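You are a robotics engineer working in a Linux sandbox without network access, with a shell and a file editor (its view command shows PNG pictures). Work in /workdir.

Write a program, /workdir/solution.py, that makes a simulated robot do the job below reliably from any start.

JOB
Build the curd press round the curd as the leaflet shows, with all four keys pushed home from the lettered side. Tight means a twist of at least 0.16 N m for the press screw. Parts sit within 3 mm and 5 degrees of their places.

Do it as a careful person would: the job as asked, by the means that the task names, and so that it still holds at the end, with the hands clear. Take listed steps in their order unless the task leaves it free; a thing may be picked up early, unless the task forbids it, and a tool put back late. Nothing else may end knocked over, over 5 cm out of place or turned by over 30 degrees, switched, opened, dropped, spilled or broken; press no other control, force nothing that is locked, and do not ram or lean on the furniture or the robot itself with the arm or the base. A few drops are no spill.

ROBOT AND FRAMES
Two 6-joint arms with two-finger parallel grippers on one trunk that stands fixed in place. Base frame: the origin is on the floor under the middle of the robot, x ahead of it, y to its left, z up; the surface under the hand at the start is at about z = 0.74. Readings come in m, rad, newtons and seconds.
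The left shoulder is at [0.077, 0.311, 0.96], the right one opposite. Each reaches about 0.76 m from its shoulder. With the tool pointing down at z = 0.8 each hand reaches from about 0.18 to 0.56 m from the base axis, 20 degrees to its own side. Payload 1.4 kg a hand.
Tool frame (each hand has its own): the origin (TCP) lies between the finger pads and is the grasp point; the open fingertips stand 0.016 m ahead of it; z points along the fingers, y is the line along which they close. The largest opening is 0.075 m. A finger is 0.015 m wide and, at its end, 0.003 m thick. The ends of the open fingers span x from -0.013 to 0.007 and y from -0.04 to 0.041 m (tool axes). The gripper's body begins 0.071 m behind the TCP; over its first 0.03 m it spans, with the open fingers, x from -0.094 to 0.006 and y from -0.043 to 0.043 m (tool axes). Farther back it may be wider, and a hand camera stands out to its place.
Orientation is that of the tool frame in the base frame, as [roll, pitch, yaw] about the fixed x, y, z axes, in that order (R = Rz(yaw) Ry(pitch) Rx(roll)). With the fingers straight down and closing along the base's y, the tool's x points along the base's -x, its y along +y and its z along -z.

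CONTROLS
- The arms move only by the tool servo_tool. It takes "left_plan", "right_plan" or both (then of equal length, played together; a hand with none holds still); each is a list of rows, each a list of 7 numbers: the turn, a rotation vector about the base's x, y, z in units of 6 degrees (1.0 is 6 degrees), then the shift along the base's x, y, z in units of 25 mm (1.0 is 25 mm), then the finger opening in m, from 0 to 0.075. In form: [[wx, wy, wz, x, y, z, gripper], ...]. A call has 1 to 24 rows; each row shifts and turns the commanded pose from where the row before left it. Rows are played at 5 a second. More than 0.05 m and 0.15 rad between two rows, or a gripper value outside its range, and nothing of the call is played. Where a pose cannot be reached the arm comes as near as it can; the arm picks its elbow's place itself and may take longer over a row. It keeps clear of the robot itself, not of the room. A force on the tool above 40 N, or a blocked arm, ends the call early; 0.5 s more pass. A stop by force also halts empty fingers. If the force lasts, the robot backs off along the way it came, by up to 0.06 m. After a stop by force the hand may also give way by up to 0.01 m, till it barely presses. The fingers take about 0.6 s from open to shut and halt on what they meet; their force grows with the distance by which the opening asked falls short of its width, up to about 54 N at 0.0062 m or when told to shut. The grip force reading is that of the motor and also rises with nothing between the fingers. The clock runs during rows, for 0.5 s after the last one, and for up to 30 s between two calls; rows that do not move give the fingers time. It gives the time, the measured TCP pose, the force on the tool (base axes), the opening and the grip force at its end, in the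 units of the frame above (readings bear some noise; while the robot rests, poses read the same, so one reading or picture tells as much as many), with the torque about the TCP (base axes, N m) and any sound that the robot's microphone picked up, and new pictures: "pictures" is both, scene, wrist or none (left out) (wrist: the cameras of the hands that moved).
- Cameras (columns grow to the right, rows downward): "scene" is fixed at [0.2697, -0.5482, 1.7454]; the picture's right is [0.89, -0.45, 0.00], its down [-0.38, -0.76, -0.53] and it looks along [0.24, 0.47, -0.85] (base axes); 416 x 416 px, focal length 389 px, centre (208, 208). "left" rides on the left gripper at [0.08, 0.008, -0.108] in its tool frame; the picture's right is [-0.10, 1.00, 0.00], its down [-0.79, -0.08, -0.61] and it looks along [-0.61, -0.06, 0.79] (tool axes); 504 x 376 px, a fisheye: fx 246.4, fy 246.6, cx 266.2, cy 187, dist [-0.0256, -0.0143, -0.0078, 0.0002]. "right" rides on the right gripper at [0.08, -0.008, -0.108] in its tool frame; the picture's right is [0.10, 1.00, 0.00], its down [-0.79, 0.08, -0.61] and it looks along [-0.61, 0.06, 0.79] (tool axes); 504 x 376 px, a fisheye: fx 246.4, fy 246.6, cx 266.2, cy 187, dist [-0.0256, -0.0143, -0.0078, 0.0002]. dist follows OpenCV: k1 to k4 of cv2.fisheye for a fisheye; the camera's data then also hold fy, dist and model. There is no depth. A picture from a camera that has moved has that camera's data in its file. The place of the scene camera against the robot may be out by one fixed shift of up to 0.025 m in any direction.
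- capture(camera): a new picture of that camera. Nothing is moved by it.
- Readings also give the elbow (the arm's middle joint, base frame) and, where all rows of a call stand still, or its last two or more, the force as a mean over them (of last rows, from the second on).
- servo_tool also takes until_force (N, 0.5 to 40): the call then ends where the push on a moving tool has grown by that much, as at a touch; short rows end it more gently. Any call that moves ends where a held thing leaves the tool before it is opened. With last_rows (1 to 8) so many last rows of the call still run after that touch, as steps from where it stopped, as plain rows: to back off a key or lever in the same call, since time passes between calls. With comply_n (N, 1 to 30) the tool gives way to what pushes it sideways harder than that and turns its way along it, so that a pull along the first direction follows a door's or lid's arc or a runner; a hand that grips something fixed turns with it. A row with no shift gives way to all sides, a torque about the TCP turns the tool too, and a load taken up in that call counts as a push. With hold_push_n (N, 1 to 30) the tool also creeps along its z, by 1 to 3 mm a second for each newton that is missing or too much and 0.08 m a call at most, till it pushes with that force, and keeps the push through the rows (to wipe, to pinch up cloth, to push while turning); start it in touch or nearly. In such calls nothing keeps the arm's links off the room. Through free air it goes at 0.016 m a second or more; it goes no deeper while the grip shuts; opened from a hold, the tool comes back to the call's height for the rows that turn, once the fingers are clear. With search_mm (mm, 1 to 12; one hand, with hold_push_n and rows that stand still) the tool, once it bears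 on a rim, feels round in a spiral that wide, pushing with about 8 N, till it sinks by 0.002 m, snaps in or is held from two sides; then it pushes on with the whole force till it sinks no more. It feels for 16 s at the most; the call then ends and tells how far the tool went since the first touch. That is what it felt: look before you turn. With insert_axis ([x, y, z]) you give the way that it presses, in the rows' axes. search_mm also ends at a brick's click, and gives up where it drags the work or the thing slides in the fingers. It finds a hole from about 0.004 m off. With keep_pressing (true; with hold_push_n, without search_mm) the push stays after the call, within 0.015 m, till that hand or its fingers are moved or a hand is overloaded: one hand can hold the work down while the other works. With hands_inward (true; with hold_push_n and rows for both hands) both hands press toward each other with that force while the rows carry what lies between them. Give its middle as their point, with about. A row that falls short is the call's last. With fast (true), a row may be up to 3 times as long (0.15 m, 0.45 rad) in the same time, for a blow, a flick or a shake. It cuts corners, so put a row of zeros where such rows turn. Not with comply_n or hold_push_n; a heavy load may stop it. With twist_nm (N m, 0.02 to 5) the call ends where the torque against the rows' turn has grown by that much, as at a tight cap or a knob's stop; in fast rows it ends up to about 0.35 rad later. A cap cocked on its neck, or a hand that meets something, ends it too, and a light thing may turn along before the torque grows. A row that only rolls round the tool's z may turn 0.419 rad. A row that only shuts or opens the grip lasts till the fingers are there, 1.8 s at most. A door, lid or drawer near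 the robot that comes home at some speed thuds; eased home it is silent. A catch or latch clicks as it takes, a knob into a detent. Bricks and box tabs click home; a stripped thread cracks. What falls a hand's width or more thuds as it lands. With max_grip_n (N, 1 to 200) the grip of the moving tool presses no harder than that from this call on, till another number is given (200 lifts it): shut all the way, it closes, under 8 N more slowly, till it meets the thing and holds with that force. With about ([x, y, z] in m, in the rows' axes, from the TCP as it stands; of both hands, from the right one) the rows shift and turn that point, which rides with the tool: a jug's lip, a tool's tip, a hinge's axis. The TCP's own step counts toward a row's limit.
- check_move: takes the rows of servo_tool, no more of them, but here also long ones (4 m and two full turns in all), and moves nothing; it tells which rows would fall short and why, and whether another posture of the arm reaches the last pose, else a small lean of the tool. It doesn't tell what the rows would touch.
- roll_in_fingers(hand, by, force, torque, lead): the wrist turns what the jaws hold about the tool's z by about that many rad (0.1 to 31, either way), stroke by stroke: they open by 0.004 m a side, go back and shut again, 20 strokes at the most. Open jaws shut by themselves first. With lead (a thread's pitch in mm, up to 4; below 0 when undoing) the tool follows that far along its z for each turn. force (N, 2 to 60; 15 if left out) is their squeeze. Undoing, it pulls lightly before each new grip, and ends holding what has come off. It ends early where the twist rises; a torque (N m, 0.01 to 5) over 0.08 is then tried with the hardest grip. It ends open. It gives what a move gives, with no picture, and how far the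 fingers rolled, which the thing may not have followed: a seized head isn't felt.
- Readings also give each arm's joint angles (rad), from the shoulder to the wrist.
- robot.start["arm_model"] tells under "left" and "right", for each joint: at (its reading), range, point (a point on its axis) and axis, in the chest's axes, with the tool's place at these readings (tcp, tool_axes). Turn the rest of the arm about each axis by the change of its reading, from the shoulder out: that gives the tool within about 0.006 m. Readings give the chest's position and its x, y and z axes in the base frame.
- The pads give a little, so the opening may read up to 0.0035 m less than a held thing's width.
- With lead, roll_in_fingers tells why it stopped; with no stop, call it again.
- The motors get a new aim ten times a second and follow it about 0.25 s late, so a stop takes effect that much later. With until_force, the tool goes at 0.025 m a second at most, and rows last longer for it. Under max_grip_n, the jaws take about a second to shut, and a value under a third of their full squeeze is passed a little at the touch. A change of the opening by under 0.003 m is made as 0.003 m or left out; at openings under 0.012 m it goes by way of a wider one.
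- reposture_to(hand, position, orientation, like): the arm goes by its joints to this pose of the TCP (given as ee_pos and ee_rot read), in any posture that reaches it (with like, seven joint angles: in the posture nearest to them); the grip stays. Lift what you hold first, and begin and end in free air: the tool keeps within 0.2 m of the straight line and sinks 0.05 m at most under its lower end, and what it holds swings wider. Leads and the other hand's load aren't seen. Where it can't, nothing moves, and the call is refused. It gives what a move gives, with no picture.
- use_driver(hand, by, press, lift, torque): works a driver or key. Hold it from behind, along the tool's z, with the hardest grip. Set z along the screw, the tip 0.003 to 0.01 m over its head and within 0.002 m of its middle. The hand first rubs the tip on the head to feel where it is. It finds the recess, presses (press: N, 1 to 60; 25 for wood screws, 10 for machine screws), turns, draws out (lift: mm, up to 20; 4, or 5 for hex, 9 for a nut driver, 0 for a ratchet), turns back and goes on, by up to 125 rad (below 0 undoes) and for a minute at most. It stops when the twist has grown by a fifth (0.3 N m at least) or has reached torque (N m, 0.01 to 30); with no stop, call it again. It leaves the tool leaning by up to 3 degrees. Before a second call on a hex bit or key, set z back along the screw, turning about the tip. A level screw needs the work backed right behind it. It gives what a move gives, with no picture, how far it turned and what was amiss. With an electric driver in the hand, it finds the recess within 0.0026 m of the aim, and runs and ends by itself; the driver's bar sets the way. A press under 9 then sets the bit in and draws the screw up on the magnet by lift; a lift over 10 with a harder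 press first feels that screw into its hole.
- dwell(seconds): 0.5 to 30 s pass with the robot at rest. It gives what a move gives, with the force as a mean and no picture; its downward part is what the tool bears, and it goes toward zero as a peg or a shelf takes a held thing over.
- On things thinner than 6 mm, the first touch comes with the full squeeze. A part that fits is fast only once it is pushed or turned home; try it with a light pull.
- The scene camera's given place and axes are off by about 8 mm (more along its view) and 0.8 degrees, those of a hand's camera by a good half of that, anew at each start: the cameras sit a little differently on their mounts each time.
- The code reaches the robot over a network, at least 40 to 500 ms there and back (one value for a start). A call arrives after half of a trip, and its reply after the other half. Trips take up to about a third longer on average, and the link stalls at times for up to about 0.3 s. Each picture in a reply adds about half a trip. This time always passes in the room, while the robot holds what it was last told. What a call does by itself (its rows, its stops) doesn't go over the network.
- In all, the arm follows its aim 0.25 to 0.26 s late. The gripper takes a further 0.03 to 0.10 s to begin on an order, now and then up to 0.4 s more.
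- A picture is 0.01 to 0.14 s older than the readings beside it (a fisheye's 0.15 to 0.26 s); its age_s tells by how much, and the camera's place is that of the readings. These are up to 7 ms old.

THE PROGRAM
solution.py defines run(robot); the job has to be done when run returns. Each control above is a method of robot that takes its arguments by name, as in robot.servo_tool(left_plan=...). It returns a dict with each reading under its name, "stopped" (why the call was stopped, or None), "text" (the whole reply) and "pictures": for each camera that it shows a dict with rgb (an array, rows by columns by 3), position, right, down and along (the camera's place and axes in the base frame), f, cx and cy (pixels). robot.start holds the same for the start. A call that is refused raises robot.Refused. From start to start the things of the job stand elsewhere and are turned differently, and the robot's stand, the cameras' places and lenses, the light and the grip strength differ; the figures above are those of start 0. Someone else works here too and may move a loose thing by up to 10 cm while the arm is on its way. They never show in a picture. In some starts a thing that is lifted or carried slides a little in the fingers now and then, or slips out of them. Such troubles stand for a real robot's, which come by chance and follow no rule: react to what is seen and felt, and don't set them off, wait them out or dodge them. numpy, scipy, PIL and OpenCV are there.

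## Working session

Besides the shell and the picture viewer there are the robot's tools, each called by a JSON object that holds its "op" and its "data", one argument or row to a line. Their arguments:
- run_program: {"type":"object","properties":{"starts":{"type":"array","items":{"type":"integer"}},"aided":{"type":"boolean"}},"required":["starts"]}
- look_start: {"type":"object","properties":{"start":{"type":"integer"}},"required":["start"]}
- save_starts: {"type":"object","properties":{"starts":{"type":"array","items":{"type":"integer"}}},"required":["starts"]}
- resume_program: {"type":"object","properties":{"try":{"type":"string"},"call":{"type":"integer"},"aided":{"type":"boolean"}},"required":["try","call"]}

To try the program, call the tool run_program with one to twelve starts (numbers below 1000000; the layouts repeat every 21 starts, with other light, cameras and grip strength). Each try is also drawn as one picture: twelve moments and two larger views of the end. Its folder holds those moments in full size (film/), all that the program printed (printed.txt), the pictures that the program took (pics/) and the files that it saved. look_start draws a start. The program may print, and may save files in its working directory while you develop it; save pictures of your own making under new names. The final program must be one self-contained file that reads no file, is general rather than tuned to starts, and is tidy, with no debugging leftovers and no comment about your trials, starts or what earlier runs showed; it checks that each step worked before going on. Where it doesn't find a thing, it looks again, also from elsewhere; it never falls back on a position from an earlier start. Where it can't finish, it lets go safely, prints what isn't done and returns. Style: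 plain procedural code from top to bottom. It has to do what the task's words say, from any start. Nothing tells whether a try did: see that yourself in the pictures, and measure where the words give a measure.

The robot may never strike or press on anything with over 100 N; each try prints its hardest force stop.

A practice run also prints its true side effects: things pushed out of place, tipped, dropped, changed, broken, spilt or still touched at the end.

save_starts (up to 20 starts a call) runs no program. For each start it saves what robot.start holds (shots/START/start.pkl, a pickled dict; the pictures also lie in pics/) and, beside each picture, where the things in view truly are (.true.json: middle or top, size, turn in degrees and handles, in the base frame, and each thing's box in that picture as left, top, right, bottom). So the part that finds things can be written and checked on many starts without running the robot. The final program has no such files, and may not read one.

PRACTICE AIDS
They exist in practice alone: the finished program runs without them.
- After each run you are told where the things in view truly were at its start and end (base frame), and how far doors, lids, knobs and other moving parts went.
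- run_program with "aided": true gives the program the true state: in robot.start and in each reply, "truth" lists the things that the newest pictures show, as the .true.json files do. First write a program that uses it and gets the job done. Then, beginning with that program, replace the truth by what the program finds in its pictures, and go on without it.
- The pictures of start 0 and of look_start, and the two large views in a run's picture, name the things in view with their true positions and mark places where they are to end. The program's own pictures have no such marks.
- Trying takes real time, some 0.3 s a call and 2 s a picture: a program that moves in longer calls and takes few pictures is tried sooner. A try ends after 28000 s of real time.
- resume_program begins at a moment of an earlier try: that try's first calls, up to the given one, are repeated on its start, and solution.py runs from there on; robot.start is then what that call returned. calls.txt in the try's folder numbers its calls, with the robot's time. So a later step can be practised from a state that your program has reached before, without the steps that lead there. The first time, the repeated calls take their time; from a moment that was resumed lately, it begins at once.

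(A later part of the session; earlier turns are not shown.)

```bash
cd /workdir; cat src/j_move.py src/m_job.py
```

```text
# ---------------------------------------------------------------- moving the soft arms

ROW_UNITS = np.repeat([6 * DEG, 25 * MM], 3)
WEIGHTS = {"base": 9.5, "plate": 0.3, "curd": 1.9, "side board": 0.9, "end board": 0.3, "follower": 0.4, "pad": 0.4,
           "upright": 0.7, "long key": 0.1, "beam": 1.4, "short key": 0.1, "screw": 0.8}


def give(arm, q, force, point):
    """How far the joints yield when the tool exerts a force at a point of its own frame."""
    axes, points, T = chain(arm.side, q)
    return (np.cross(axes, carry(T, point)[..., None, :] - points) * force[..., None, :]).sum(-1) / JOINT_STIFFNESS


def burden(arm, q):
    """How far the joints yield to the weight of what the hand holds."""
    if arm.held is None:
        return 0 * q
    return give(arm, q, WEIGHTS[arm.held.name] * Z, carry(arm.held.local, middle_of(arm.held.form)))


def lose(thing, why):
    thing.lost = True
    raise Trouble(why)


def send(arm, commands, **options):
    """Have the robot play commanded postures, one a row, and see that the hand still has what it held."""
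    T = chain(arm.side, np.vstack([arm.command, commands]))[2]
    steps = gap(T[:-1], T[1:])
    parts = np.maximum(norm(steps[:, :3]) / 0.149, norm(steps[:, 3:]) / 0.049).astype(int) + 1
    rows = [[*map(float, step / ROW_UNITS), float(arm.opening)] for step in np.repeat(steps / parts[:, None], parts, 0)]
    for first in range(0, len(rows), 24):
        try:
            reply = job.robot.servo_tool(**{arm.name + "_plan": rows[first:first + 24]}, **options)
        except job.robot.Refused as refusal:
            raise Trouble(f"a move of the {arm.name} arm was refused: {refusal}") from refusal
        ended = reply["stopped"] or "out of reach" in reply["text"]
        if ended:
            break
    arm.command = None if ended else commands[-1]
    take_readings(reply)
    thing = arm.held
    if thing is not None and arm.grip_width > 0 and (arm.width < 0.55 * arm.grip_width - 1 * MM or "left the tool" in (reply["stopped"] or "")):
        abandon(arm)
        raise Trouble(f"the {thing.name} slipped out of the fingers")
    if reply["stopped"]:
        raise Trouble(f"the {arm.name} arm was stopped: {reply['stopped']}")
    if "meet the other arm" in reply["text"]:
        job.in_the_way, job.berth = other_arm(arm), job.berth + 15 * MM
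        raise Trouble(f"the other arm is in the way of the {arm.name} one")


def drive(arm, postures, efforts, **options):
    """Command postures, the first being the present one, so that the joints get there with the efforts in spite of their sticking."""
    wanted, commands = postures + efforts, []
    arm.slack = np.clip((arm.command - wanted[0]) / JOINT_STICKING, -1, 1)
    for q, step in zip(wanted[1:], np.diff(wanted, axis=0)):
        arm.slack = np.clip(arm.slack + step / 0.0008, -1, 1)
        commands.append(q + arm.slack * JOINT_STICKING)
    send(arm, commands + commands[-1:], **options)


def trim(arm, start, goal):
    """Put a part of the miss at the end of a move down to the command, unless the arm hardly moved; how large the miss is.

    If that has not helped the last time, the arm is blocked, and it is taken back.
    """
    left, meant, reached, commanded = chain(arm.side, np.array([start, goal, arm.q, arm.command]))[2]
    miss = norm((reached - meant)[:3, 3])
    if miss > max(arm.hoped, 6 * MM):
        arm.command, arm.hoped = arm.command - arm.trim, np.inf
    elif miss < max(20 * MM, norm((reached - left)[:3, 3])):
        share = np.interp(miss / MM, (2, 6, 20, 60), (0.25, 0.8, 0.3, 0.1))
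        arm.trim = np.nan_to_num(joints_for(arm.side, nudged(commanded, share * gap(meant, reached))) - arm.command)
        arm.command, arm.hoped = arm.command + arm.trim, miss * (1 - share / 2) if miss > 5 * MM else np.inf
    return miss


def follow(arm, path, pace=1.0):
    """Go through free air along postures, starting and stopping gently."""
    T = chain(arm.side, path)[2]
    steps = gap(T[:-1], T[1:])
    along = np.r_[0, np.cumsum(np.maximum(norm(steps[:, :3]) / 0.14, norm(steps[:, 3:]) / 0.042) / pace + 1e-9)]
    marks = np.linspace(0, along[-1], int(along[-1] / 20) + 2)
    for start, end in zip(marks, marks[1:]):
        ramp = np.arange(1, int(end - start) + 4)
        speeds = np.minimum(np.minimum(ramp, ramp[::-1]), 3)
        ticks = start + (end - start) * np.cumsum(speeds) / speeds.sum()
        postures = np.vstack([arm.q, np.column_stack([np.interp(ticks, along, joint) for joint in path.T])])
        drive(arm, postures, burden(arm, postures))
        if trim(arm, postures[0], postures[-1]) > 20 * MM:
            raise Trouble(f"the {arm.name} arm is held up")


def reachable(arm, T):
    q = posture(arm, T)
    if leeway(q).min() < -0.02:
        raise Trouble(f"the {arm.name} arm cannot reach far enough")
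    return q


def glide(arm, T, pace=0.35):
    """Take the tool straight to T."""
    reachable(arm, T)
    path = posture(arm, between(pose_of(arm), T, 12))
    follow(arm, path[np.isfinite(path).all(1)], pace)


def land(arm, T):
    """glide, and again while the tool has come to rest too far off and is not blocked; how far off it is in the end."""
    miss = np.inf
    for _ in range(4):
        glide(arm, T)
        miss, before = norm((pose_of(arm) - T)[:3, 3]), miss
        if miss < 1.8 * MM or (miss > 0.8 * before and before > 4 * MM):
            break
    return miss


def set_fingers(arm, opening, **options):
    arm.opening = opening
    send(arm, [arm.command], **options)


def rest_pose(arm):
    return frame([0.29, 0.45 * arm.side, 1.0], aim(20 * arm.side, 5))


def go_along(arm, path, opening):
    if path is None:
        raise Trouble(f"the {arm.name} arm finds no free way")
    arm.opening = opening
    follow(arm, path, 1.0 if arm.held is None else 0.75)


def park(arm):
    """Send an arm to its rest; if the other one bars the way, that goes to its own rest first."""
    def way_home(arm):
        return route(arm, reachable(arm, rest_pose(arm)), arm.width)

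    other, path = other_arm(arm), way_home(arm)
    if path is None:
        go_along(other, way_home(other), other.opening)
        path = way_home(arm)
    go_along(arm, path, arm.opening)


def make_way(arm, postures):
    """Send the other arm to its rest if it is near where this one is going."""
    other = other_arm(arm)
    if arm_gap(arm, postures, arm_solids(other, other.q, other.width)).min() < 5 * MM:
        park(other)


def travel(arm, T, opening=None):
    """Take the tool to T round all that is in the way."""
    goal, opening = reachable(arm, T), arm.opening if opening is None else opening
    make_way(arm, goal[None])
    path = route(arm, goal, max(opening, arm.width))
    if path is None:
        park(other_arm(arm))
        path = route(arm, goal, max(opening, arm.width))
    if path is None:
        park(arm)
        path = route(arm, goal, max(opening, arm.width))
    go_along(arm, path, opening)


# ---------------------------------------------------------------- looking

def vantages():
    """Camera poses all round the origin that have it in a part of the picture which the fingers leave free."""
    bearing, height, distance, roll, aside = np.array(list(itertools.product(
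        range(0, 360, 20), (22, 35, 48, 62, 78), (0.17, 0.22, 0.29), range(-90, 91, 30), (-30, 0, 30)))).T
    sight = rz(bearing * DEG) @ ry(-(90 + height) * DEG) @ rz(-90 * DEG)
    return frame(-sight[:, :, 2] * distance[:, None], sight @ rz(roll * DEG) @ rx(-18 * DEG) @ ry(aside * DEG))


VANTAGES = vantages()


def best_view(arm, points, slant, screens=(), nearest=0.0):
    """The cost and the tool pose of the best look at points; slant gives the cost of each direction to look from."""
    cameras = shifted(VANTAGES, points.mean(0))
    tools = cameras @ inv(arm.camera.local)
    q, solids = posture(arm, tools), obstacles()
    live = (leeway(q) > 0.08) & (norm(VANTAGES[:, :3, 3]) > nearest)
    offsets = VANTAGES[live, :3, 3]
    cost = norm(offsets) / 0.15 + slant(unit(offsets)) + 0.12 * norm(q[live] - arm.q) + 2 * np.maximum(0.25 - leeway(q[live]), 0)
    eyes, which = np.unique(cameras[live, :3, 3].round(5), axis=0, return_inverse=True)
    starts, ends, hidden = np.repeat(eyes, len(points), 0), np.tile(points, (len(eyes), 1)), False
    for form, T in solids + list(screens):
        hidden = hidden | hidden_by(form.boxes, carry(inv(T), starts), carry(inv(T), ends), -1 * MM)
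    cost += 4 * np.reshape(hidden, (len(eyes), len(points))).mean(1)[which.ravel()]
    order = np.argsort(cost)
    for some in np.split(order, range(60, len(order), 60)):
        free = (arm_room(arm, q[live][some], WIDE, solids) > 19 * MM) & (arm_gap(arm, q[live][some], screens) > -5 * MM)
        if free.any():
            return cost[some[free.argmax()]], tools[live][some[free.argmax()]]
    return np.inf, None


def watch(arm, points, slant, screens):
    """Take an arm's camera to the best look at points that it can get to while the other arm stays where it is."""
    _, T = best_view(arm, points, slant, screens)
    path = None if T is None else route(arm, posture(arm, T), WIDE)
    try:
        go_along(arm, path, WIDE)
    except Trouble:
        job.in_the_way = None


def look(arm, *things):
    """Take a picture and learn from it where the things are; which of them it showed."""
    age_wobble(other_arm(arm))
    take_view(arm, job.robot.capture(camera=arm.name)["pictures"][arm.name])
    get_bearings(arm.view)
    return [thing for thing in things if is_known(thing) and track(arm.view, thing)]


def slide_of(thing, turns, shifts):
    """The covariance of a held thing's turning about the finger pads and sliding between them."""
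    M = lever(thing.local[:3, 3] - PAD_POINT * Z)
    return M @ spread(turns, shifts) @ M.T


def buried(thing, T):
    """Whether a part at T would reach farther into the press than it does in its seat."""
    if thing.seat is None or thing.seat.on is None:
        return False
    press = [(part.form, pose_of(part)) for part in (job.base, *job.built)]
    there, seated = clearance(carry(np.array([T, seat_pose(thing.seat)]), thing.form.points), 0, press)
    return there < min(seated, 0) - 2 * MM


def track(view, thing):
    """observe, allowing for the thing having slid in the fingers or been nudged if the picture fits that clearly better."""
    found = sighting(view, thing)
    if (found.score < 0.8 or found.strain > 20) and found.length > 30 and thing not in (*job.trays, *job.built):
        kept = job.covariance.copy()
        if thing.parent in job.arms:
            loosen(thing, slide_of(thing, [1, 7, 1], [5, 0.7, 5]))
        else:
            loosen(thing, spread(4, 4) if thing.seat and thing.seat.on else spread([3, 3, 5], [6, 6, 2.5]))
        other = sighting(view, thing)
        sound = not buried(thing, other.pose) and (thing is not job.base or (other.score > 0.65 and other.length > 400))
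        margin = 0.25 if thing.parent in job.trays else 0.1
        if other.score - 0.004 * other.strain > found.score - 0.004 * found.strain + margin and credible(other) and sound:
            found = other
        else:
            job.covariance = kept
    if credible(found):
        learn(*found.lesson)
    return credible(found)


def lookouts(arm, scatter):
    """Four tool poses from which an arm's camera overlooks its side of the table; with scatter, new ones each time."""
    poses = []
    for usual in ((0.42, 0.15, 1.0, -40, 20), (0.36, 0.33, 0.99, 0, 5), (0.48, 0.35, 0.98, 5, 25), (0.31, 0.33, 0.97, 0, 0)):
        x, y, z, yaw, lean = (usual + scatter * job.chance.uniform(-1, 1, (20, 5)) * (0.03, 0.05, 0.01, 15, 6)).T
        T = frame(np.column_stack([x, y * arm.side, z]), aim(yaw * arm.side, lean))
        poses.append(T[np.minimum(leeway(posture(arm, T)), 0.1).argmax()])
    return poses


def view_from(arm, T):
    travel(arm, T, WIDE if arm.held is None else None)
    seen = look(arm, *(thing for thing in (*job.trays, job.base) if not thing.lost))
    if not job.base.lost and job.base not in seen:
        found = sighting(arm.view, job.base)
        if found.length > 300 and found.score < 0.3:
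            lose(job.base, "the base is not where it was")
    return keep_view(arm)


def search(thing, last):
    """Look for a thing from above where it last was, from above that side of the table, and then from above the other; whether it is found.

    A poor match is taken only if neither side shows a better one.
    """
    poor = []
    for arm in sorted(job.arms, key=lambda arm: (arm.held is not None, -arm.side * last[1, 3])):
        views, poses = [], sorted(lookouts(arm, 1), key=lambda T: norm(T[:2, 3] - last[:2, 3]))
        if arm.held is None and arm.side * last[1, 3] > -0.1:
            toward = 3 * Z + job.chance.normal(0, 0.4, 3)
            _, close = best_view(arm, carry(last, thinned(thing.form.points, 24)), lambda ways: -ways @ toward, nearest=0.2)
            poses = poses if close is None else [close] + poses
        for T in poses:
            views.append(view_from(arm, T))
            if len(views) >= min(2, len(thing.kind.rests)) and find(thing, views, side_region(arm, inner=-0.15), 0.55):
                return True
        poor.append((thing.mark, views, side_region(arm, inner=-0.15)))
    return find(thing, *max(poor, key=lambda match: match[0])[1:])


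def seek(thing):
    """Find a thing that is lost; the base is taken to have kept its way round."""
    last = frame([0.42, 0.33 * thing.side, TRAY]) if thing.local is None else pose_of(thing)
    if not search(thing, last):
        raise Trouble(f"the {thing.name} is nowhere to be seen")
    thing.confirmed = norm(carry(pose_of(thing), middle_of(thing.form)) - carry(last, middle_of(thing.form))) < 12 * MM
    if thing is job.base and thing.local[:3, 0] @ last[:3, 0] < 0:
        thing.local = thing.local @ frame(R=rz(np.pi))
    return True


# ---------------------------------------------------------------- the job

HALF_TURNS, QUARTER_TURNS, EIGHTH_TURNS = (rz(np.arange(n) * 2 * np.pi / n) for n in (2, 4, 8))
KEY_TURNS = [ry(k * np.pi / 2) for k in range(4)]


def begin(robot):
    job.robot, job.covariance, job.nodes, job.things, job.built = robot, np.zeros((0, 0)), [], [], []
    job.chance, job.berth, job.in_the_way, job.tight = np.random.default_rng(0), BERTH, None, False
    job.top = np.array([[-1, -1], [1, 1]])
    job.arms = [add_arm(name) for name in HANDS]
    job.trays, job.base = [add_thing(name + " tray") for name in HANDS], add_thing("base")
    take_readings(robot.start)
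    for arm in job.arms:
        arm.q_seen = arm.q


def overlook():
    """Take four pictures of the table with each hand; only one hand at a time is over the middle."""
    for arm in job.arms:
        arm.views = [None] * 4
    for order in ((1, 1), (3, 3), (0, 2), (2, 0)):
        for arm, k in zip(job.arms, order):
            travel(arm, lookouts(arm, 0)[k], WIDE)
            picture = job.robot.capture(camera=arm.name)["pictures"][arm.name]
            if k == 1:
                find_camera(arm, picture)
            take_view(arm, picture)
            arm.views[k] = keep_view(arm)
    return True


def survey_side(arm, tray, names):
    """Find a tray and the loose parts on its side; if the tray does not show, take other pictures for the next try."""
    middle, over, far, near = arm.views
    get_bearings(over)
    observe(over, job.base)
    if not find_tray(arm, tray, [over, middle, far, near]):
        arm.views = [view_from(arm, T) for T in lookouts(arm, 1)]
        return False
    for name in names:
        find(add_thing(name, arm.side), arm.views, side_region(arm, inner=0.03))
    return True


def survey():
    """Find the base, the trays and the parts; a part that is hidden now is searched for when its turn comes."""
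    persist("the table cannot be overlooked", overlook)
    if not find(job.base, [arm.views[0] for arm in job.arms], ((0.33, -0.2), (0.66, 0.2)), count=3):
        persist("the base is nowhere to be seen", seek, job.base)
    for arm, tray, names in zip(job.arms, job.trays, (("curd", "plate", "follower", "pad"), ("beam", "screw"))):
        persist(f"the {tray.name} is nowhere to be seen", survey_side, arm, tray, names)
    job.top = table_top([view for arm in job.arms for view in arm.views])


def find_lettered_side():
    """Look at the long sides of the base, and turn what is known of it so that its -y is the side with the keyholes."""
    base, signs, options = job.base, [(0, 0, 0)], []
    if base.lost:
        seek(base)
    for arm, side in itertools.product(job.arms, BOTH):
        T = pose_of(base)
        holes = carry(T, np.array([[x, 66.5 * side, -18.7] for x in (-100, -90, 90, 100)]) * MM)
        options.append((*best_view(arm, holes, lambda ways: 2.5 - 2.5 * side * ways @ T[:3, 1]), arm))
    for _, T, arm in sorted(options, key=lambda option: option[0]):
        if T is not None:
            travel(arm, T, WIDE)
            if not look(arm, base):
                lose(base, "the base is not where it was")
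            signs += keyhole_signs(arm.view, base)
        sign, shows, weight = np.array(signs).T
        total = sign * shows @ weight
        if np.sign(total) * (sign * np.maximum(shows, 0)) @ weight > 2.5 and abs(total) > 0.6 * weight.sum():
            break
    if abs(total) < max(2.5, 0.4 * weight.sum()):
        raise Trouble("the keyholes of the base do not show")
    base.local = base.local @ frame(R=HALF_TURNS[int(total < 0)])


def base_seats():
    """Places on the bare table between the trays where both arms reach the press, its lettered side to the right with room for the keys."""
    x, y, yaw = np.array(list(itertools.product(range(400, 481, 10), range(-100, 101, 5), (-25, -20, -15, -10, -5)))).T
    cost = np.abs(x - 420) / 40 + np.abs(y) / 100 + np.abs(yaw + 15) / 20
    poses = frame(np.column_stack([x * MM, y * MM, np.full(len(x), TABLE + 45 * MM)]), rz(yaw * DEG))
    rim = carry(poses, BASE.points[BASE.points[:, 2] < -39 * MM][::3])
    cost += np.maximum(overhang(rim) / (20 * MM) - 0.5, 0)
    for solids, wanted in (([(tray.form, tray.local) for tray in job.trays], 12 * MM), (obstacles(job.base, *job.trays), 30 * MM)):
        room = clearance(rim + 5 * MM * Z, 0, solids, floor=0)
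        cost += np.where(room > 5 * MM, np.maximum(1 - room / wanted, 0), np.inf)
    lanes = carry(poses, np.array([(x, y, -18.7) for x in (-100, 100) for y in range(-75, -200, -10)]) * MM)
    cost += np.maximum(1 - clearance(lanes, 8 * MM, obstacles(job.base, *job.trays, *parts("long key"), *parts("upright")), floor=0) / (15 * MM), 0)
    return [seat_for(job.base, None, poses[k, :3, 3] / MM, poses[k, :3, :3], cost=cost[k]) for k in np.argsort(cost)[:3] if np.isfinite(cost[k])]


def set_base():
    """Put the base in its place; done when a look at it there shows that it lies the right way round."""
    find_lettered_side()
    if job.base.seat is not None and sits(job.base, job.base.seat):
        return True
    install(job.base, base_seats())
    return False


def parts(name):
    """The parts of a kind, the nearest first."""
    return sorted((thing for thing in job.things if thing.name == name), key=lambda thing: np.inf if thing.local is None else pose_of(thing)[0, 3])


def seats_for(thing, on, place, turns, *entry, **more):
    return [seat_for(thing, on, place, R, *entry, **more) for R in turns]


def fit_part(thing, *seat, **more):
    install(thing, seats_for(thing, *seat, **more))


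def build():
    """The steps of the leaflet."""
    base = job.base
    (plate,), (curd,), (follower,), (pad,), (beam,), (screw,) = map(parts, ("plate", "curd", "follower", "pad", "beam", "screw"))
    side_boards, end_boards, uprights, long_keys, short_keys = map(parts, ("side board", "end board", "upright", "long key", "short key"))
    persist("the base could not be set out with its lettered side to the right", set_base)
    fit_part(plate, base, (0, 0, -3), HALF_TURNS, -Z, 3, (3, -2.5, 0), (2.8, 4, 0), [(2.6, 2.6, 0)])
    fit_part(curd, base, (0, 0, 8), HALF_TURNS)
    for board, side, R in zip(side_boards, BOTH, HALF_TURNS):
        fit_part(board, base, (0, 37.4 * side, -12), [R], -Z, 12, (4, 3 * side, 0), (3.5, 3, 0), [(0, 3, 0), (3.5, 0, 0)])
    for board, end in zip(end_boards, (1, -1)):
        fit_part(board, base, (50 * end, 0, 0), HALF_TURNS, -Z, 62, (2.5 * end, -1.2, 0), (10, 8, 0), [(2.6, 0, 0)])
    fit_part(follower, base, (0, 0, 48), HALF_TURNS, -Z, 14, (3, -2.5, 0), (3.3, 4.9, 0), [(2.8, 0.9, 0)])
    fit_part(pad, follower, (0, 0, 23), QUARTER_TURNS, -Z, 8, (2.5 * np.sign(follower.local[0, 0]), 0, 0), (9, 0, 0), [(2.8, 0, 0)])
    mortises = [seats_for(uprights[0], base, (100 * end, 0, -32), HALF_TURNS, -Z, 32, (3 * end, 3, 0), (7, 7, 0), [(3, 3, 0)]) for end in (1, -1)]
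    uprights[0].stopovers = mortises[1]
    for upright, seats in zip(uprights, mortises):
        install(upright, seats)
    for key, end in zip(sorted(long_keys, key=lambda key: -pose_of(key)[1, 3]), BOTH):
        fit_part(key, base, (100 * end, -65, -18.7), KEY_TURNS, Y, 88, rest=42)
    fit_part(beam, base, (0, 0, 100.5), HALF_TURNS, -Z, 46)
    for key, upright in zip(short_keys, uprights):
        flip = HALF_TURNS[int(upright.local[0, 0] < 0)].round()
        fit_part(key, upright, flip @ [0, -20, 159.5], [flip @ R for R in KEY_TURNS], flip @ Y, 31, rest=7)
    fit_part(screw, beam, (0, 0, 3), EIGHTH_TURNS, -Z, 19, (2 * np.sign(beam.local[0, 0]), 0, 0), (8, 0, 0), [(2.5, 0, 0)], drop=10)
    for key in long_keys + short_keys:
        recheck(key)
    persist("the screw does not go down", tighten, screw, 1.6 * MM)
    for key in short_keys:
        recheck(key)
    persist("the screw does not become tight", tighten, screw, -np.inf)
    for key in short_keys + long_keys:
        recheck(key)


def stand_clear(arm):
    """Put down what the hand still holds, and draw the arm back to its rest."""
    if arm.held is not None:
        put(arm, plan_move(arm.held, []).seat)
    park(arm)
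    return True


def run(robot):
    begin(robot)
    try:
        survey()
        build()
    except SETBACKS as trouble:
        left_over = [thing.name for thing in job.things if thing.name in GRASPS and thing not in (job.base, *job.built)]
        print(f"The press is not finished: {trouble}. Not in place: {', '.join(left_over) or 'nothing'}. The screw is {'' if job.tight else 'not '}tight.")
    for arm in job.arms:
        try:
            persist(f"The {arm.name} hand is not clear.", stand_clear, arm)
        except Trouble as trouble:
            print(trouble)
```

```bash
cd /workdir; sed -n 100,290p src/g_find.py; cat dev/flat.py; grep -n "keyhole" dev/*.py
```

```text
        return image[i::2, j::2][:merit.shape[1], :merit.shape[2]]

    for level in levels:
        plane = np.stack(np.broadcast_arrays(xs[None], ys[:, None], (TABLE + TRAY) / 2 + level * MM), -1)
        edges, colour = top_view(view, plane, cell, kind.colour)
        points, outward = silhouette(kind.form, R, level)
        for total, yaw in zip(merit, yaws):
            for point, a in zip(points @ rz(yaw)[:2, :2].T / cell, outward + yaw):
                step = 2 * np.array([np.cos(a), np.sin(a)])
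                total += at(edges[round(a / np.pi * 12) % 12], point) + 0.6 * at(colour, point - step) - 0.4 * at(colour, point + step)
    found = []
    for _ in range(count):
        k, i, j = np.unravel_index(merit.argmax(), merit.shape)
        point = plane[rim + 2 * i, rim + 2 * j]
        sight = point - view.pose[:3, 3]
        point = point + sight / sight[2] * (ground(point[None])[0] - (TABLE + TRAY) / 2) * (size < 0.28)
        found.append((merit[k, i, j] / len(levels), frame(point, rz(yaws[k]) @ R) @ frame(-middle_of(kind.form))))
        merit[np.abs(wrap(yaws - yaws[k], period * DEG)) < 20 * DEG, max(0, i - 2):i + 3, max(0, j - 2):j + 3] = 0
    return found


def ground(points, racks=()):
    """The height of the table, of a tray or of one of the racks under points."""
    height = np.full(len(points), TABLE)
    for form, T in [(tray.kind.form, tray.local) for tray in job.trays if tray.local is not None] + list(racks):
        local = carry(inv(T), points)[:, :2]
        for low, high in form.boxes:
            height[((local >= low[:2]) & (local <= high[:2])).all(1)] = TRAY + high[2]
    return height


def settled(thing, T):
    """The pose in which a thing comes to rest from T, and how closely that is known."""
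    form = thing.form
    if thing in job.trays or form is BASE:
        return frame([*T[:2, 3], TABLE + 45 * MM if form is BASE else TRAY], rz(yaw_of(T))), (0.2, 0.5)
    body = np.vstack([form.points, form.skin])
    centre = -8 * MM * Y if "key" in thing.name else 44 * MM * Z if form is SCREW else middle_of(form)
    racks = cleats() if "board" in thing.name and abs(T[2, 2]) < 0.7 else ()
    T = pad_at_rest(T) if form is PAD else T
    for _ in range(0 if form is PAD else 3):
        points = carry(T, body)
        need = ground(points, racks) - points[:, 2]
        arms = (points - carry(T, centre))[need > need.max() - 20 * MM]
        need = need[need > need.max() - 20 * MM]
        some = slice(None, None, max(1, len(need) // 250))
        tilt_x, tilt_y, rise = linprog([0, 0, 1], -np.column_stack([arms[:, 1], -arms[:, 0], np.ones(len(arms))])[some], -need[some],
                                       bounds=[(-0.12, 0.12)] * 2 + [(None, None)]).x
        T = shifted(pivot(carry(T, centre), [tilt_x, tilt_y, 0]) @ T, rise * Z)
        if np.hypot(tilt_x, tilt_y) < 0.01:
            break
    heights = ground(np.vstack([carry(T, body) + 3 * MM * way for way in (X, -X, Y, -Y)]), racks)
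    return T, (5, 2.5) if np.ptp(heights) > 0 or form is SCREW else (1.5, 0.7) if "key" in thing.name else (0.4, 0.5)


def pad_at_rest(T):
    """The pad is alike at both ends and all round: its top is taken to be up, or toward the robot if it lies. It is too stubby to lean on an edge."""
    R = FLAT if abs(T[2, 2]) > 0.7 else rz(np.arctan2(T[0, 2], -T[1, 2]) % np.pi - np.pi) @ ON_SIDE
    middle = carry(T, middle_of(PAD))
    return frame([*middle[:2], ground(middle + 4.5 * MM * np.array([X, -X, Y, -Y])).max() + 9.3 * MM], R) @ frame(-middle_of(PAD))


def lay(thing, T, yaw_doubt=4, place_doubt=5):
    """Believe that a thing lies at rest about at T."""
    T, (tilt_doubt, height_doubt) = settled(thing, T)
    M = lever(T[:3, 3] - carry(T, middle_of(thing.form)))
    attach(thing, None, T, M @ spread([tilt_doubt, tilt_doubt, yaw_doubt], [place_doubt, place_doubt, height_doubt]) @ M.T)


def overlaps(thing, T):
    """Whether a thing at T would share its room with another part."""
    points = carry(T, thinned(thing.form.skin, 200))
    return any(inside(carry(inv(pose_of(other)), points), other.form.boxes).mean() > 0.12
               for other in known_things() if other is not thing and other not in job.trays and other.form is not HOLDER)


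def evidence(view, thing, found):
    """How well a fit bears out that the thing is there, from 0 to 1, and how much that counts."""
    whole = SimpleNamespace(**{**vars(view), "clear": np.ones_like(view.clear)})
    points, tangents, weights = outline(whole, thing.form, found.pose)
    if found.length < 25:
        return 0.0, 0.0
    share = found.length / max(found.length, weights @ drawn(view, found.pose, points, tangents)[2])
    sharpness = min(1.0, 0.3 / norm(found.pose[:3, 3] - view.pose[:3, 3]))
    return found.score * min(1.0, 0.4 + colour_match(view, thing, found.pose)) - 0.003 * found.strain, (share * sharpness) ** 2


def verdict(marks):
    score, weight = np.array(marks).T
    return (score @ weight + 0.03) / (weight.sum() + 0.15)


def find(thing, views, region, least=0.37, count=6):
    """Search the views for a thing where it last was and within region; if it gets at least that mark, learn its pose."""
    options = [] if thing.local is None else [(np.inf, pose_of(thing), views[0])]
    parent, local, thing.local = thing.parent, thing.local, None
    for view in views:
        view.pose = pose_of(view.camera)
        view.taken = accounted_for(view)
        for rest in thing.kind.rests:
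            options += [(merit, T, view) for merit, T in guesses(view, thing.kind, *rest, region, count)]
    best, tried = (0.0, None), []
    for _, T, view in sorted(options, key=lambda o: -o[0]):
        if len(tried) >= 2 * count or any(norm(gap(T, U)[3:]) < 4 * MM and norm(gap(T, U)[:3]) < 6 * DEG for U in tried):
            continue
        lay(thing, T)
        if overlaps(thing, thing.local) or overhang(carry(T, middle_of(thing.form)[None])) > -15 * MM:
            continue
        tried.append(T)
        found = sighting(view, thing)
        marks = [evidence(view, thing, found)]
        if marks[0][0] < max(0.3, best[0] - 0.1):
            continue
        lay(thing, found.pose, 1.5, 1.5)
        marks += [evidence(other, thing, sighting(other, thing)) for other in views if other is not view]
        if verdict(marks) > best[0] and not overlaps(thing, thing.local):
            best = verdict(marks), thing.local
    thing.mark = best[0]
    if best[0] < least:
        attach(thing, parent, local, spread(2, 2))
        return False
    lay(thing, best[1], 2, 2)
    for view in views:
        observe(view, thing)
    thing.lost, thing.seat = False, None
    return True


def credible(found):
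    return found.score > 0.45 and found.length > 30 and found.strain < 40


def observe(view, thing):
    """Learn from a picture where a thing is, if it shows about where it is believed to be."""
    found = sighting(view, thing)
    if credible(found):
        learn(*found.lesson)


def keep_view(arm):
    """The arm's newest picture, with its camera's pose as an unknown of its own, so that it stays of use."""
    view, here = arm.view, pose_of(arm.camera)
    view.camera = add_node(None, here, np.zeros((6, 6)))
    copy = np.eye(len(job.covariance))
    copy[view.camera.slot] = sensitivity(arm.camera, here[:3, 3])
    job.covariance = copy @ job.covariance @ copy.T
    return view


def add_thing(name, side=0):
    job.things.append(add_node(None, None, np.zeros((6, 6)), name=name, kind=KINDS[name], form=KINDS[name].form, seat=None,
                               lost=True, confirmed=False, side=side, detours=0, balks=0, misses=[], stopovers=[]))
    return job.things[-1]


def find_tray(arm, tray, views):
    """Find a tray by its outline and its racked parts together, and then each of these parts in its rack."""
    racks = [(name, frame(np.array(place) * MM, R)) for name, place, R in RACKS[arm.name]]
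    tray.form = laden(tray.kind.form, [(KINDS[name].form, T) for name, T in racks])
    found = any(find(tray, [view], side_region(arm, 0.3, 0.62, 0.15, 0.5)) for view in views)
    for view in views * found:
        get_bearings(view)
        observe(view, tray)
    tray.form = tray.kind.form
    if found:
        parts = [add_thing(name, arm.side) for name, _ in racks]
        for part, (_, T) in zip(parts, racks):
            attach(part, tray, T, spread([0.6, 0.6, 0.8], [1.2, 1.2, 0.4]))
            part.lost = False
        for part, view in itertools.product(parts, views):
            observe(view, part)
    return found


def table_top(views):
    """The least and the greatest x and y at which the pictures show the table."""
    grid = np.stack(np.meshgrid(np.arange(0.1, 0.8, 0.004), np.arange(-0.8, 0.8, 0.004), TABLE), -1)[:, :, 0]
    places = [pixels(view, carry(inv(pose_of(view.camera)), grid)) for view in views]
    green = sum((likeness(sample(view.rgb, uv), "green") > 0.7) & is_clear(view, uv) for view, uv in zip(views, places))
    bare = cv2.morphologyEx((green > 1).astype(np.uint8), cv2.MORPH_OPEN, np.ones((5, 5))) > 0
    return np.percentile(np.vstack([grid[bare], *(pose_of(tray)[:3, 3] for tray in job.trays)])[:, :2], [0.2, 99.8], axis=0)


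def overhang(points):
    """For each set of points, how far it reaches beyond the table's edge."""
    return np.maximum(job.top[0] - points[..., :2], points[..., :2] - job.top[1]).max((-2, -1))


def side_region(arm, near=0.24, far=0.68, inner=0.0, outer=0.6):
    return (near, min(inner * arm.side, outer * arm.side)), (far, max(inner * arm.side, outer * arm.side))

# flat end boards at random places: does the planner get them into their seats?
exec(open('/workdir/dev/fake.py').read().split("if __name__")[0])
os.environ['ONLY']='end board'
for s in map(int,sys.argv[1:]):
    CUR=s;RNG=np.random.default_rng(s+77);t0=time.time();LOG.clear();R=setup(s%20)
    _inst2=install
    def inst(thing,seats,_i=_inst2):
        if thing.name=='end board':
            for _ in range(2000):
                c=np.r_[RNG.uniform(*eval(os.environ.get('BOX','[.3,.0],[.58,.45]'))),.76]
                T=frame(c,rz(RNG.uniform(0,7))@ry(np.pi/2))@frame(-middle_of(thing.form))
                U=settled(thing,T)[0];p=carry(U,thing.form.points[::2])
                if clearance(p+3*MM*Z,0,[o for o in obstacles(thing,*job.trays)],floor=0)>1*MM and overhang(p)<0:
                    lay(thing,U);thing.seat=None;LOG.append(f'flat@{(c[:2]/MM).round()} tilt{np.arccos(abs(U[2,0]))/DEG:.0f}');break
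        _i(thing,seats)
    install=inst
    try: build()
    except Trouble as e: LOG.append('FAIL '+str(e))
    install=_inst2
    print(s,' '.join(LOG),f'| {R.t:.0f}s cpu{time.time()-t0:.0f}',flush=True)
dev/fake.py:22:def keyhole_signs(v,b): return [(-1,1,5)]
dev/hook.py:74:_keyh, _setbase, _recheck, _examine = keyhole_signs, set_base, recheck, examine
dev/hook.py:75:def keyhole_signs(view, base):
dev/x4.py:12:    print(s,round(yaw_of(T0)/DEG),[[(round(float(v*sg),1),round(float(w),1)) for v,w in keyhole_signs(v,base)] for h in HANDS for v in V[h]])
```

```bash
cd /workdir; grep -h "CURD" runs/031_*/log.txt | head -40; ls runs | tail -15; cat dev/hook.py
```

```text
 133  239.9    CURD 3 T [-0.1 -0.  28.5] est [-0.9 -0.1 27.7] tilt 0 yaw 0.0
 134  239.9    CURD 3 T [-0.1 -0.  28.5] est [-1.2 -0.  28.3] tilt 0 yaw 0.0
 136  244.8    CURD 4 T [-0.1 -0.  28.5] est [-1.   0.  28.2] tilt 0 yaw 0.0
 138  247.0    CURD 4 T [-0.1 -0.  28.5] est [-1.   0.  28.2] tilt 0 yaw 0.0
 145  255.9    CURD 4 T [-0.1 -0.  28.5] est [-1.   0.  28.2] tilt 0 yaw 0.0
 148  263.1    CURD 4 T [-0.1 -0.  28.5] est [-1.  -0.1 28.1] tilt 0 yaw 0.0
 149  263.1    CURD 4 T [-0.1 -0.  28.5] est [-1.  -0.  28.2] tilt 0 yaw 0.0
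 151  265.7    CURD 4 T [-0.1 -0.  28.5] est [-0.8  0.  28.1] tilt 0 yaw 0.0
 152  265.7    CURD 4 T [-0.1 -0.  28.5] est [-0.8  0.1 28.1] tilt 0 yaw 0.0
 159  282.6    CURD 4 T [-0.1 -0.  28.5] est [-0.8 -0.  28.2] tilt 0 yaw 0.0
 160  282.6    CURD 4 T [-0.1 -0.  28.5] est [-0.8 -0.  28.2] tilt 0 yaw 0.0
 163  286.9    CURD 4 T [-0.1 -0.  28.5] est [-0.7 -0.  28.1] tilt 0 yaw 0.0
 164  286.9    CURD 4 T [-0.1 -0.  28.5] est [-0.7 -0.  28.1] tilt 0 yaw 0.0
 166  292.4    CURD 5 T [-0.1 -0.  28.5] est [-0.7 -0.  28. ] tilt 0 yaw 0.0
 168  294.5    CURD 5 T [-0.1 -0.  28.5] est [-0.7 -0.  28. ] tilt 0 yaw 0.0
 178  307.9    CURD 5 T [-0.1 -0.  28.5] est [-0.7 -0.  28. ] tilt 0 yaw 0.0
 181  315.5    CURD 5 T [-0.1 -0.  28.5] est [-0.6  0.1 28. ] tilt 0 yaw 0.0
 182  315.5    CURD 5 T [-0.1 -0.  28.5] est [-0.7  0.1 28.1] tilt 0 yaw 0.0
 184  318.1    CURD 5 T [-0.1 -0.  28.5] est [-0.6  0.  28. ] tilt 0 yaw 0.0
 185  318.1    CURD 5 T [-0.1 -0.  28.5] est [-0.7  0.  28. ] tilt 0 yaw 0.0
 191  333.3    CURD 5 T [-0.1 -0.  28.5] est [-0.7  0.  28. ] tilt 0 yaw -1.0
 192  333.3    CURD 5 T [-0.1 -0.  28.5] est [-0.6  0.1 28. ] tilt 0 yaw -1.0
 195  337.4    CURD 5 T [-0.1 -0.  28.5] est [-0.6  0.  28. ] tilt 0 yaw -1.0
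 196  337.4    CURD 5 T [-0.1 -0.  28.5] est [-0.6  0.  28. ] tilt 0 yaw -1.0
 198  342.4    CURD 6 T [-0.1 -0.  28.5] est [-0.6  0.  28. ] tilt 0 yaw -1.0
 200  344.6    CURD 6 T [-0.1 -0.  28.5] est [-0.6  0.  28. ] tilt 0 yaw -1.0
 207  353.4    CURD 6 T [-0.1 -0.  28.5] est [-0.6  0.  28. ] tilt 0 yaw -1.0
 212  370.8    CURD 6 T [-0.1 -0.  28.5] est [-0.6  0.  28. ] tilt 0 yaw -1.0
 213  370.8    CURD 6 T [-0.1 -0.  28.5] est [-0.6  0.  28. ] tilt 0 yaw -1.0
 215  373.4    CURD 6 T [-0.1 -0.  28.5] est [-0.6  0.  28. ] tilt 0 yaw -1.0
 216  373.4    CURD 6 T [-0.1 -0.  28.5] est [-0.6  0.  28. ] tilt 0 yaw -1.0
 228  400.4    CURD 6 T [-1.1 -0.3 28.5] est [-0.6 -0.  28. ] tilt 0 yaw -1.0
 229  400.4    CURD 6 T [-1.1 -0.3 28.5] est [-0.6 -0.  28. ] tilt 0 yaw -1.0
 232  404.8    CURD 6 T [-1.1 -0.3 28.5] est [-0.7 -0.  28. ] tilt 0 yaw -1.0
 233  404.8    CURD 6 T [-1.1 -0.3 28.5] est [-0.7 -0.1 28. ] tilt 0 yaw -1.0
 235  409.1    CURD 7 T [-1.  -0.3 28.5] est [-0.7 -0.1 28. ] tilt 0 yaw -1.0
 237  411.2    CURD 7 T [-1.  -0.3 28.5] est [-0.7 -0.1 28. ] tilt 0 yaw -1.0
 243  418.6    CURD 7 T [-1.1 -0.3 28.5] est [-0.7 -0.1 28. ] tilt 0 yaw -1.0
 247  430.2    CURD 7 T [-1.  -0.3 28.5] est [-0.7 -0.1 28. ] tilt 0 yaw -1.0
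 248  430.2    CURD 7 T [-1.  -0.3 28.5] est [-0.7 -0.1 28. ] tilt 0 yaw -1.0
030_start80
030_start81
030_start83
031_start61
031_start63
031_start64
031_start65
031_start66
031_start67
031_start68
031_start69
031_start70
031_start71
031_start72
031_start82


# ================================================================ DEV HOOK
import os, sys, pickle, time, types, glob, traceback, json
np.set_printoptions(precision=2, suppress=True, linewidth=200)
_m = types.ModuleType('solmod'); _m.Node = Node; Node.__module__ = 'solmod'; sys.modules['solmod'] = _m
D = SimpleNamespace(calls=0, t=0.0, log=open('log.txt', 'w', buffering=1), step=0, skip=0, t0=time.time(), start=int(os.getcwd().split('start')[-1]), notes=[])
D.cfg = json.load(open('/workdir/dev/cfg.json'))
os.makedirs('v', exist_ok=True); TRIES = D.cfg.get('tries', 10)
_STATIC = {**{('kind', n): k for n, k in KINDS.items()}, **{('form', n): k.form for n, k in KINDS.items()}}
def say(*a): print_(f'{D.calls:4d} {D.t:6.1f}', *a, file=D.log)
print_ = print
def print(*a):
    say('PRINT', *a)
    if 'not finished' in str(a[0]): print_(f'[{D.calls}]', *a)
class _P(pickle.Pickler):
    def persistent_id(self, o):
        if o is job.robot or isinstance(o, SimpleNamespace) and hasattr(o, 'slopes'): return ('none', '')
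        for k, v in _STATIC.items():
            if o is v: return k
class _U(pickle.Unpickler):
    def persistent_load(self, k): return _STATIC.get(tuple(k))
def checkpoint(tag):
    say('CHECKPOINT', tag)
    with open(f'ck_{D.calls:04d}.pkl', 'wb') as f: _P(f).dump((D.t, D.calls, D.step, vars(job)))
class _R:
    def __init__(s, r): s.r = r; s.start = r.start; s.Refused = r.Refused
    def __getattr__(s, n):
        def f(**k):
            D.calls += 1
            if n == 'servo_tool' and D.armed is not None and D.armed.held is not None and D.armed.name + '_plan' in k and len(k[D.armed.name + '_plan']) >= 7:
                rows = k[D.armed.name + '_plan']; i = int(D.rng.integers(0, len(rows) - 4))
                for row in rows[i:i + 3]: row[6] = float(min(.075, D.armed.width + .014))
                say('FORCED DROP', D.armed.held.name, i, 'of', len(rows)); D.armed.held.dropped = True; D.armed = None
            r = getattr(s.r, n)(**k); D.t = r.get('time', D.t); D.last = r
            if r.get('stopped'): say('STOPPED', r['stopped'])
            for line in r.get('text', '').split('\n'):
                if 'sound' in line or 'heard' in line or 'short' in line or 'note' in line: say('TEXT', line)
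            if n == 'capture': D.pic = r['pictures'][k['camera']]
            return r
        return f
_begin, _survey, _install, _parts, _lettered, _follow, _track, _look, _bear, _put, _take, _plan, _find, _setf, _run, _sits, _poke, _isin, _tighten, _roll, _insert = (
    begin, survey, install, parts, find_lettered_side, follow, track, look, bear, put, take, plan_move, find, set_fingers, run, sits, poke, is_in, tighten, roll, insert)
_NAMES = {'base': 'press base', 'plate': 'drain plate', 'curd': 'curd block', 'side board': 'grooved board', 'follower': 'press follower', 'pad': 'thrust pad',
          'upright': 'press upright', 'beam': 'press beam', 'screw': 'press screw'}
D.truth = {}; D.thing = None; D.armed = None; D.rng = np.random.default_rng(D.start)
def _wanted(step):
    todo = D.cfg.get('steps', {}).get(str(D.start), D.cfg.get('default'))
    if todo is None or step == 1: return True
    if step > max(todo): raise Trouble('dev stop')
    return step in todo
def begin(robot):
    _begin(_R(robot)); job.memo = {}
    if robot.start['time'] > 0:
        best = None
        for f in sorted(glob.glob(f'/workdir/runs/{D.cfg["from"]}_start{D.start}/ck_*.pkl')):
            c = _U(open(f, 'rb')).load()
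            e = abs(c[0] - robot.start['time']) / 5 + 20 * (np.abs(c[3]['arms'][0].read - job.arms[0].read).max() + np.abs(c[3]['arms'][1].read - job.arms[1].read).max())
            if best is None or e < least: best, least, which = c, e, f
        say('resume from', which, least, robot.start['time'], best[0])
        r = job.robot; D.t, D.calls, D.skip, state = best
        vars(job).update(state); job.robot = r; take_readings(robot.start); say('RESUMED')
        vars(job).setdefault('berth', BERTH); vars(job).setdefault('in_the_way', None); vars(job).setdefault('tight', False)
        for t in job.things:
            for k, v in dict(awkward=False, origin=pose_of(t) if is_known(t) else None, confirmed=False, detours=0, misses=[], balks=0).items(): vars(t).setdefault(k, v)
            if t.seat: vars(t.seat).setdefault('drop', 0)
def survey():
    if not D.skip: _survey()
def parts(name):
    if name not in job.memo: job.memo[name] = _parts(name)
    return job.memo[name]
def find_lettered_side():
    _lettered(); say('LETTERED yaw', round(yaw_of(job.base.local) / DEG))
_keyh, _setbase, _recheck, _examine = keyhole_signs, set_base, recheck, examine
def keyhole_signs(view, base):
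    r = _keyh(view, base); say('signs', np.round(r, 1).tolist()); return r
def set_base():
    return D.skip > 1 or _setbase()
_ORDER = {'base': 1, 'plate': 2, 'curd': 3, 'side board': 4, 'end board': 6, 'follower': 8, 'pad': 9, 'upright': 10, 'long key': 12, 'beam': 14, 'short key': 15, 'screw': 17}
D.done = []
def install(thing, seats):
    if thing not in D.done:
        D.step = _ORDER[thing.name] + sum(t.name == thing.name for t in D.done); D.done.append(thing); thing.seats = seats
        if D.step < D.skip or not _wanted(D.step): return
    say('=====', D.step, thing.name); checkpoint('install'); t = D.t; D.thing = thing
    try: _install(thing, seats)
    except Trouble as e:
        if not getattr(thing, 'dropped', False) or any(a.held for a in job.arms): raise
        say('GAVE UP', e); D.notes.append('GAVEUP')
    finally: D.notes.append(f'{thing.name[:2]}{D.t - t:.0f}')
def recheck(key):
    if key in job.built and (D.skip < 18 or job.tight):
        D.thing = key; say('===== recheck', key.name); _recheck(key); say('recheck', rel(key, moved_seat(key.seat, key.seat.way * key.seat.rest)))
def examine(arm, thing, seat):
    say('EXAMINE'); return _examine(arm, thing, seat)
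def put(arm, seat):
    checkpoint('put'); D.seat = seat
    if D.step in D.cfg.get('drops', {}).get(str(D.start), D.cfg.get('drop', [])) and not getattr(arm.held, 'dropped', False): D.armed = arm
    try: _put(arm, seat)
    finally: D.armed = None
def poke(key):
    checkpoint('poke'); D.seat = moved_seat(key.seat, key.seat.way * key.seat.rest); _poke(key)
def plan_move(thing, seats):
    P = _plan(thing, seats); T = pose_of(thing) @ P.grasp.tool[0]
    say('plan', thing.name, P.arm.name, round(P.mark, 2), 'direct' if P.seat in seats else 'staging', 'pt', carry(P.grasp.gripped[0], PAD_POINT * Z) / MM,
        'lean', round(np.arccos(-T[2, 2]) / DEG), 'skew', round(norm(gap(P.grasp.tool[0], P.grasp.gripped[0])[:3]) / DEG), 'seat', (seat_pose(P.seat)[:3, 3] / MM).round())
    return P
def follow(arm, path, pace=1.0):
    try: _follow(arm, path, pace)
    finally:
        e = gap(tool_at(arm, path[-1]), tool_at(arm, arm.q))
        say('move', arm.name[0], 'at', pose_of(arm)[:3, 3].round(3) * 1000, 'len', round(norm(gap(*tool_at(arm, path[[0, -1]]))[3:]) / MM), 'err', (e[3:] / MM).round(1), 'w', round(arm.width / MM, 1))
def set_fingers(arm, opening, **o):
    q = arm.q; _setf(arm, opening, **o); say('fingers', arm.name[0], round(opening / MM, 1), '->', round(arm.width / MM, 1), 'F', D.last[arm.name + '_gripper_force'], 'moved', (gap(tool_at(arm, q), pose_of(arm))[3:] / MM).round(1))
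def rel(thing, seat):
    e = gap(seat_pose(seat) @ frame(seat.foot), pose_of(thing) @ frame(seat.foot)); R = pose_of(seat.on)[:3, :3].T
    return f'foot {(R @ e[3:] / MM).round(1)} rot {(R @ e[:3] / DEG).round(1)}'
def bear(arm, point, *stages):
    thing = arm.held; _bear(arm, point, *stages); seat = getattr(D, 'seat', None)
    if seat is None: return
    toe = pose_of(seat.on)[:3, :3].T @ (carry(pose_of(thing), seat.toe) - carry(seat_pose(seat), seat.toe)) / MM
    say(' ', sys._getframe(1).f_code.co_name, len(stages), rel(thing, seat), f'toe {toe.round(1)}' * bool(np.allclose(point, seat.toe)), 'F', (pose_of(seat.on)[:3, :3].T @ (stages[-1][1] * np.ones(3))).round(1))
def sits(thing, seat):
    b = rel(thing, seat); D.ag = []; r = _sits(thing, seat); say('fits', r, b, np.round(D.ag, 2), '->', rel(thing, seat)); return r
_agree = agreement
def agreement(thing, T):
    r = _agree(thing, T); D.ag.append(r); return r
def is_in(thing, seat):
    r = _isin(thing, seat); say('is_in', r, rel(thing, seat)); return r
def track(view, thing):
    T = inv(pose_of(view.camera)) @ pose_of(thing); f = sighting(view, thing); r = _track(view, thing)
    view.pose = pose_of(view.camera); e = gap(view.pose @ T @ frame(middle_of(thing.form)), pose_of(thing) @ frame(middle_of(thing.form)))
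    if thing is D.thing or thing is job.base or (f.length > 60 and (not r or norm(e[3:]) > 1.5 * MM)):
        D.seen.append(f'{thing.name[:6]}{"" if r else "!"} {f.score:.2f}/{f.length:.0f}/{f.strain:.0f} d{norm(e[3:]) / MM:.1f},{norm(e[:3]) / DEG:.1f}')
    return r
def draw(view, name):
    view.pose = pose_of(view.camera); im = cv2.resize(view.rgb, None, fx=2, fy=2, interpolation=cv2.INTER_CUBIC)
    for t in known_things():
        p, _, _ = outline(view, t.form, pose_of(t), in_the_way(t, view))
        for u, v in ((pixels(view, carry(inv(view.pose) @ pose_of(t), p)) + .5) * 2).astype(int):
            im[v, u] = (255, 0, 255) if t.parent in job.arms else (0, 255, 255)
    cv2.imwrite(f'v/{D.calls:04d}{name}.jpg', im[:620, :, ::-1], [cv2.IMWRITE_JPEG_QUALITY, 92, cv2.IMWRITE_JPEG_SAMPLING_FACTOR, cv2.IMWRITE_JPEG_SAMPLING_FACTOR_444])
def _truth_line(thing):
    L = D.last.get('truth') or []
    for t in L:
        if t['name'] == 'press base': D.tbase = t
    if thing is None or not is_known(thing) or not hasattr(D, 'tbase') or not is_known(job.base): return ''
    B = pose_of(job.base); mid = carry(pose_of(thing), middle_of(thing.form))
    ts = [t for t in L if t['name'] == _NAMES.get(thing.name, thing.name)]
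    if not ts: return 'T?'
    t = min(ts, key=lambda t: norm(np.array(t['centre']) - mid))
    if thing is job.base or norm(mid - B[:3, 3]) > 0.22 or (thing.parent is None and thing.name != 'curd'): return f'T d{((np.array(t["centre"]) - mid) / MM).round()} tilt {t["tilt"]} yaw {t["yaw"]}'
    true = (B[:3, :3].T @ (np.array(t['centre']) - D.tbase['centre'])) / MM - [0, 0, 22.5]
    return f'T {true.round(1)} est {(carry(inv(B), mid) / MM).round(1)} tilt {t["tilt"]} yaw {t["yaw"] - D.tbase["yaw"]}'
def look(arm, *things):
    D.seen = []
    if D.cfg.get('states'):
        with open(f'v/{D.calls + 1:04d}.pkl', 'wb') as f: _P(f).dump((D.t, D.calls, D.step, vars(job)))
    r = _look(arm, *things); say('look', arm.name[0], ' | '.join(D.seen), _truth_line(D.thing) if 'truth' in D.last else ''); draw(arm.view, arm.name[0])
    c = [t for t in job.things if t.name == 'curd' and t.parent is job.base]
    if c and 'truth' in D.last and 3 <= D.step < 9: say('   CURD', D.step, _truth_line(c[0]))
    if arm.held is not None: say('   in hand', (arm.held.local[:3, 3] / MM).round(1), (turn_of(arm.held.local[:3, :3] @ D.__dict__.get('R0', np.eye(3)).T) / DEG).round(1))
    return r
def take(arm, thing, grasp):
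    D.R0 = inv(grasp.gripped[0])[:3, :3]; _take(arm, thing, grasp)
def find(thing, views, region, least=0.37, count=6):
    r = _find(thing, views, region, least, count); say('find', thing.name, r, round(thing.mark, 2), r and (carry(pose_of(thing), middle_of(thing.form)) / MM).round()); return r
def run(robot):
    try: _run(robot)
    except Exception:
        say(traceback.format_exc()); print_(traceback.format_exc()[-600:])
    print_(' '.join(D.notes), f'calls {D.calls} t {D.t:.0f} real {time.time() - D.t0:.0f}')
TIGHT = D.cfg.get('tight', TIGHT); STROKES = D.cfg.get('strokes', STROKES)
def tighten(screw, spare):
    if D.step == 18 and D.cfg.get('tight'): return True
    D.step = 18; _wanted(D.step); say('=====', D.step, 'tighten'); checkpoint('tighten'); D.thing = screw; return _tighten(screw, spare)
def roll(arm, screw, R, end):
    a = roll_of(arm, R); _roll(arm, screw, R, end); L = D.last
    say('roll', round(a / DEG), round(end / DEG), round(roll_of(arm, R) / DEG, 1), 'w', round(arm.width / MM, 1), 'g', L[arm.name + '_gripper_force'], 'ft', L[arm.name + '_ft_torque'], L[arm.name + '_contact_force'], 'h', round(over_pad(screw) / MM, 1))
    D.n = getattr(D, 'n', 0) + (arm.twist > 0.13)
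    if D.cfg.get('tight') and D.n > 40: raise Trouble('dev stop')
    if D.cfg.get('tight') and arm.twist > 0.13 and end > a: look(other_arm(arm), job.base); say('   truth', [(t['name'][-5:], t['centre'], t['yaw']) for t in D.last.get('truth', []) if t['name'] in ('press base', 'press screw', 'thrust pad', 'press follower', 'press beam')])
```

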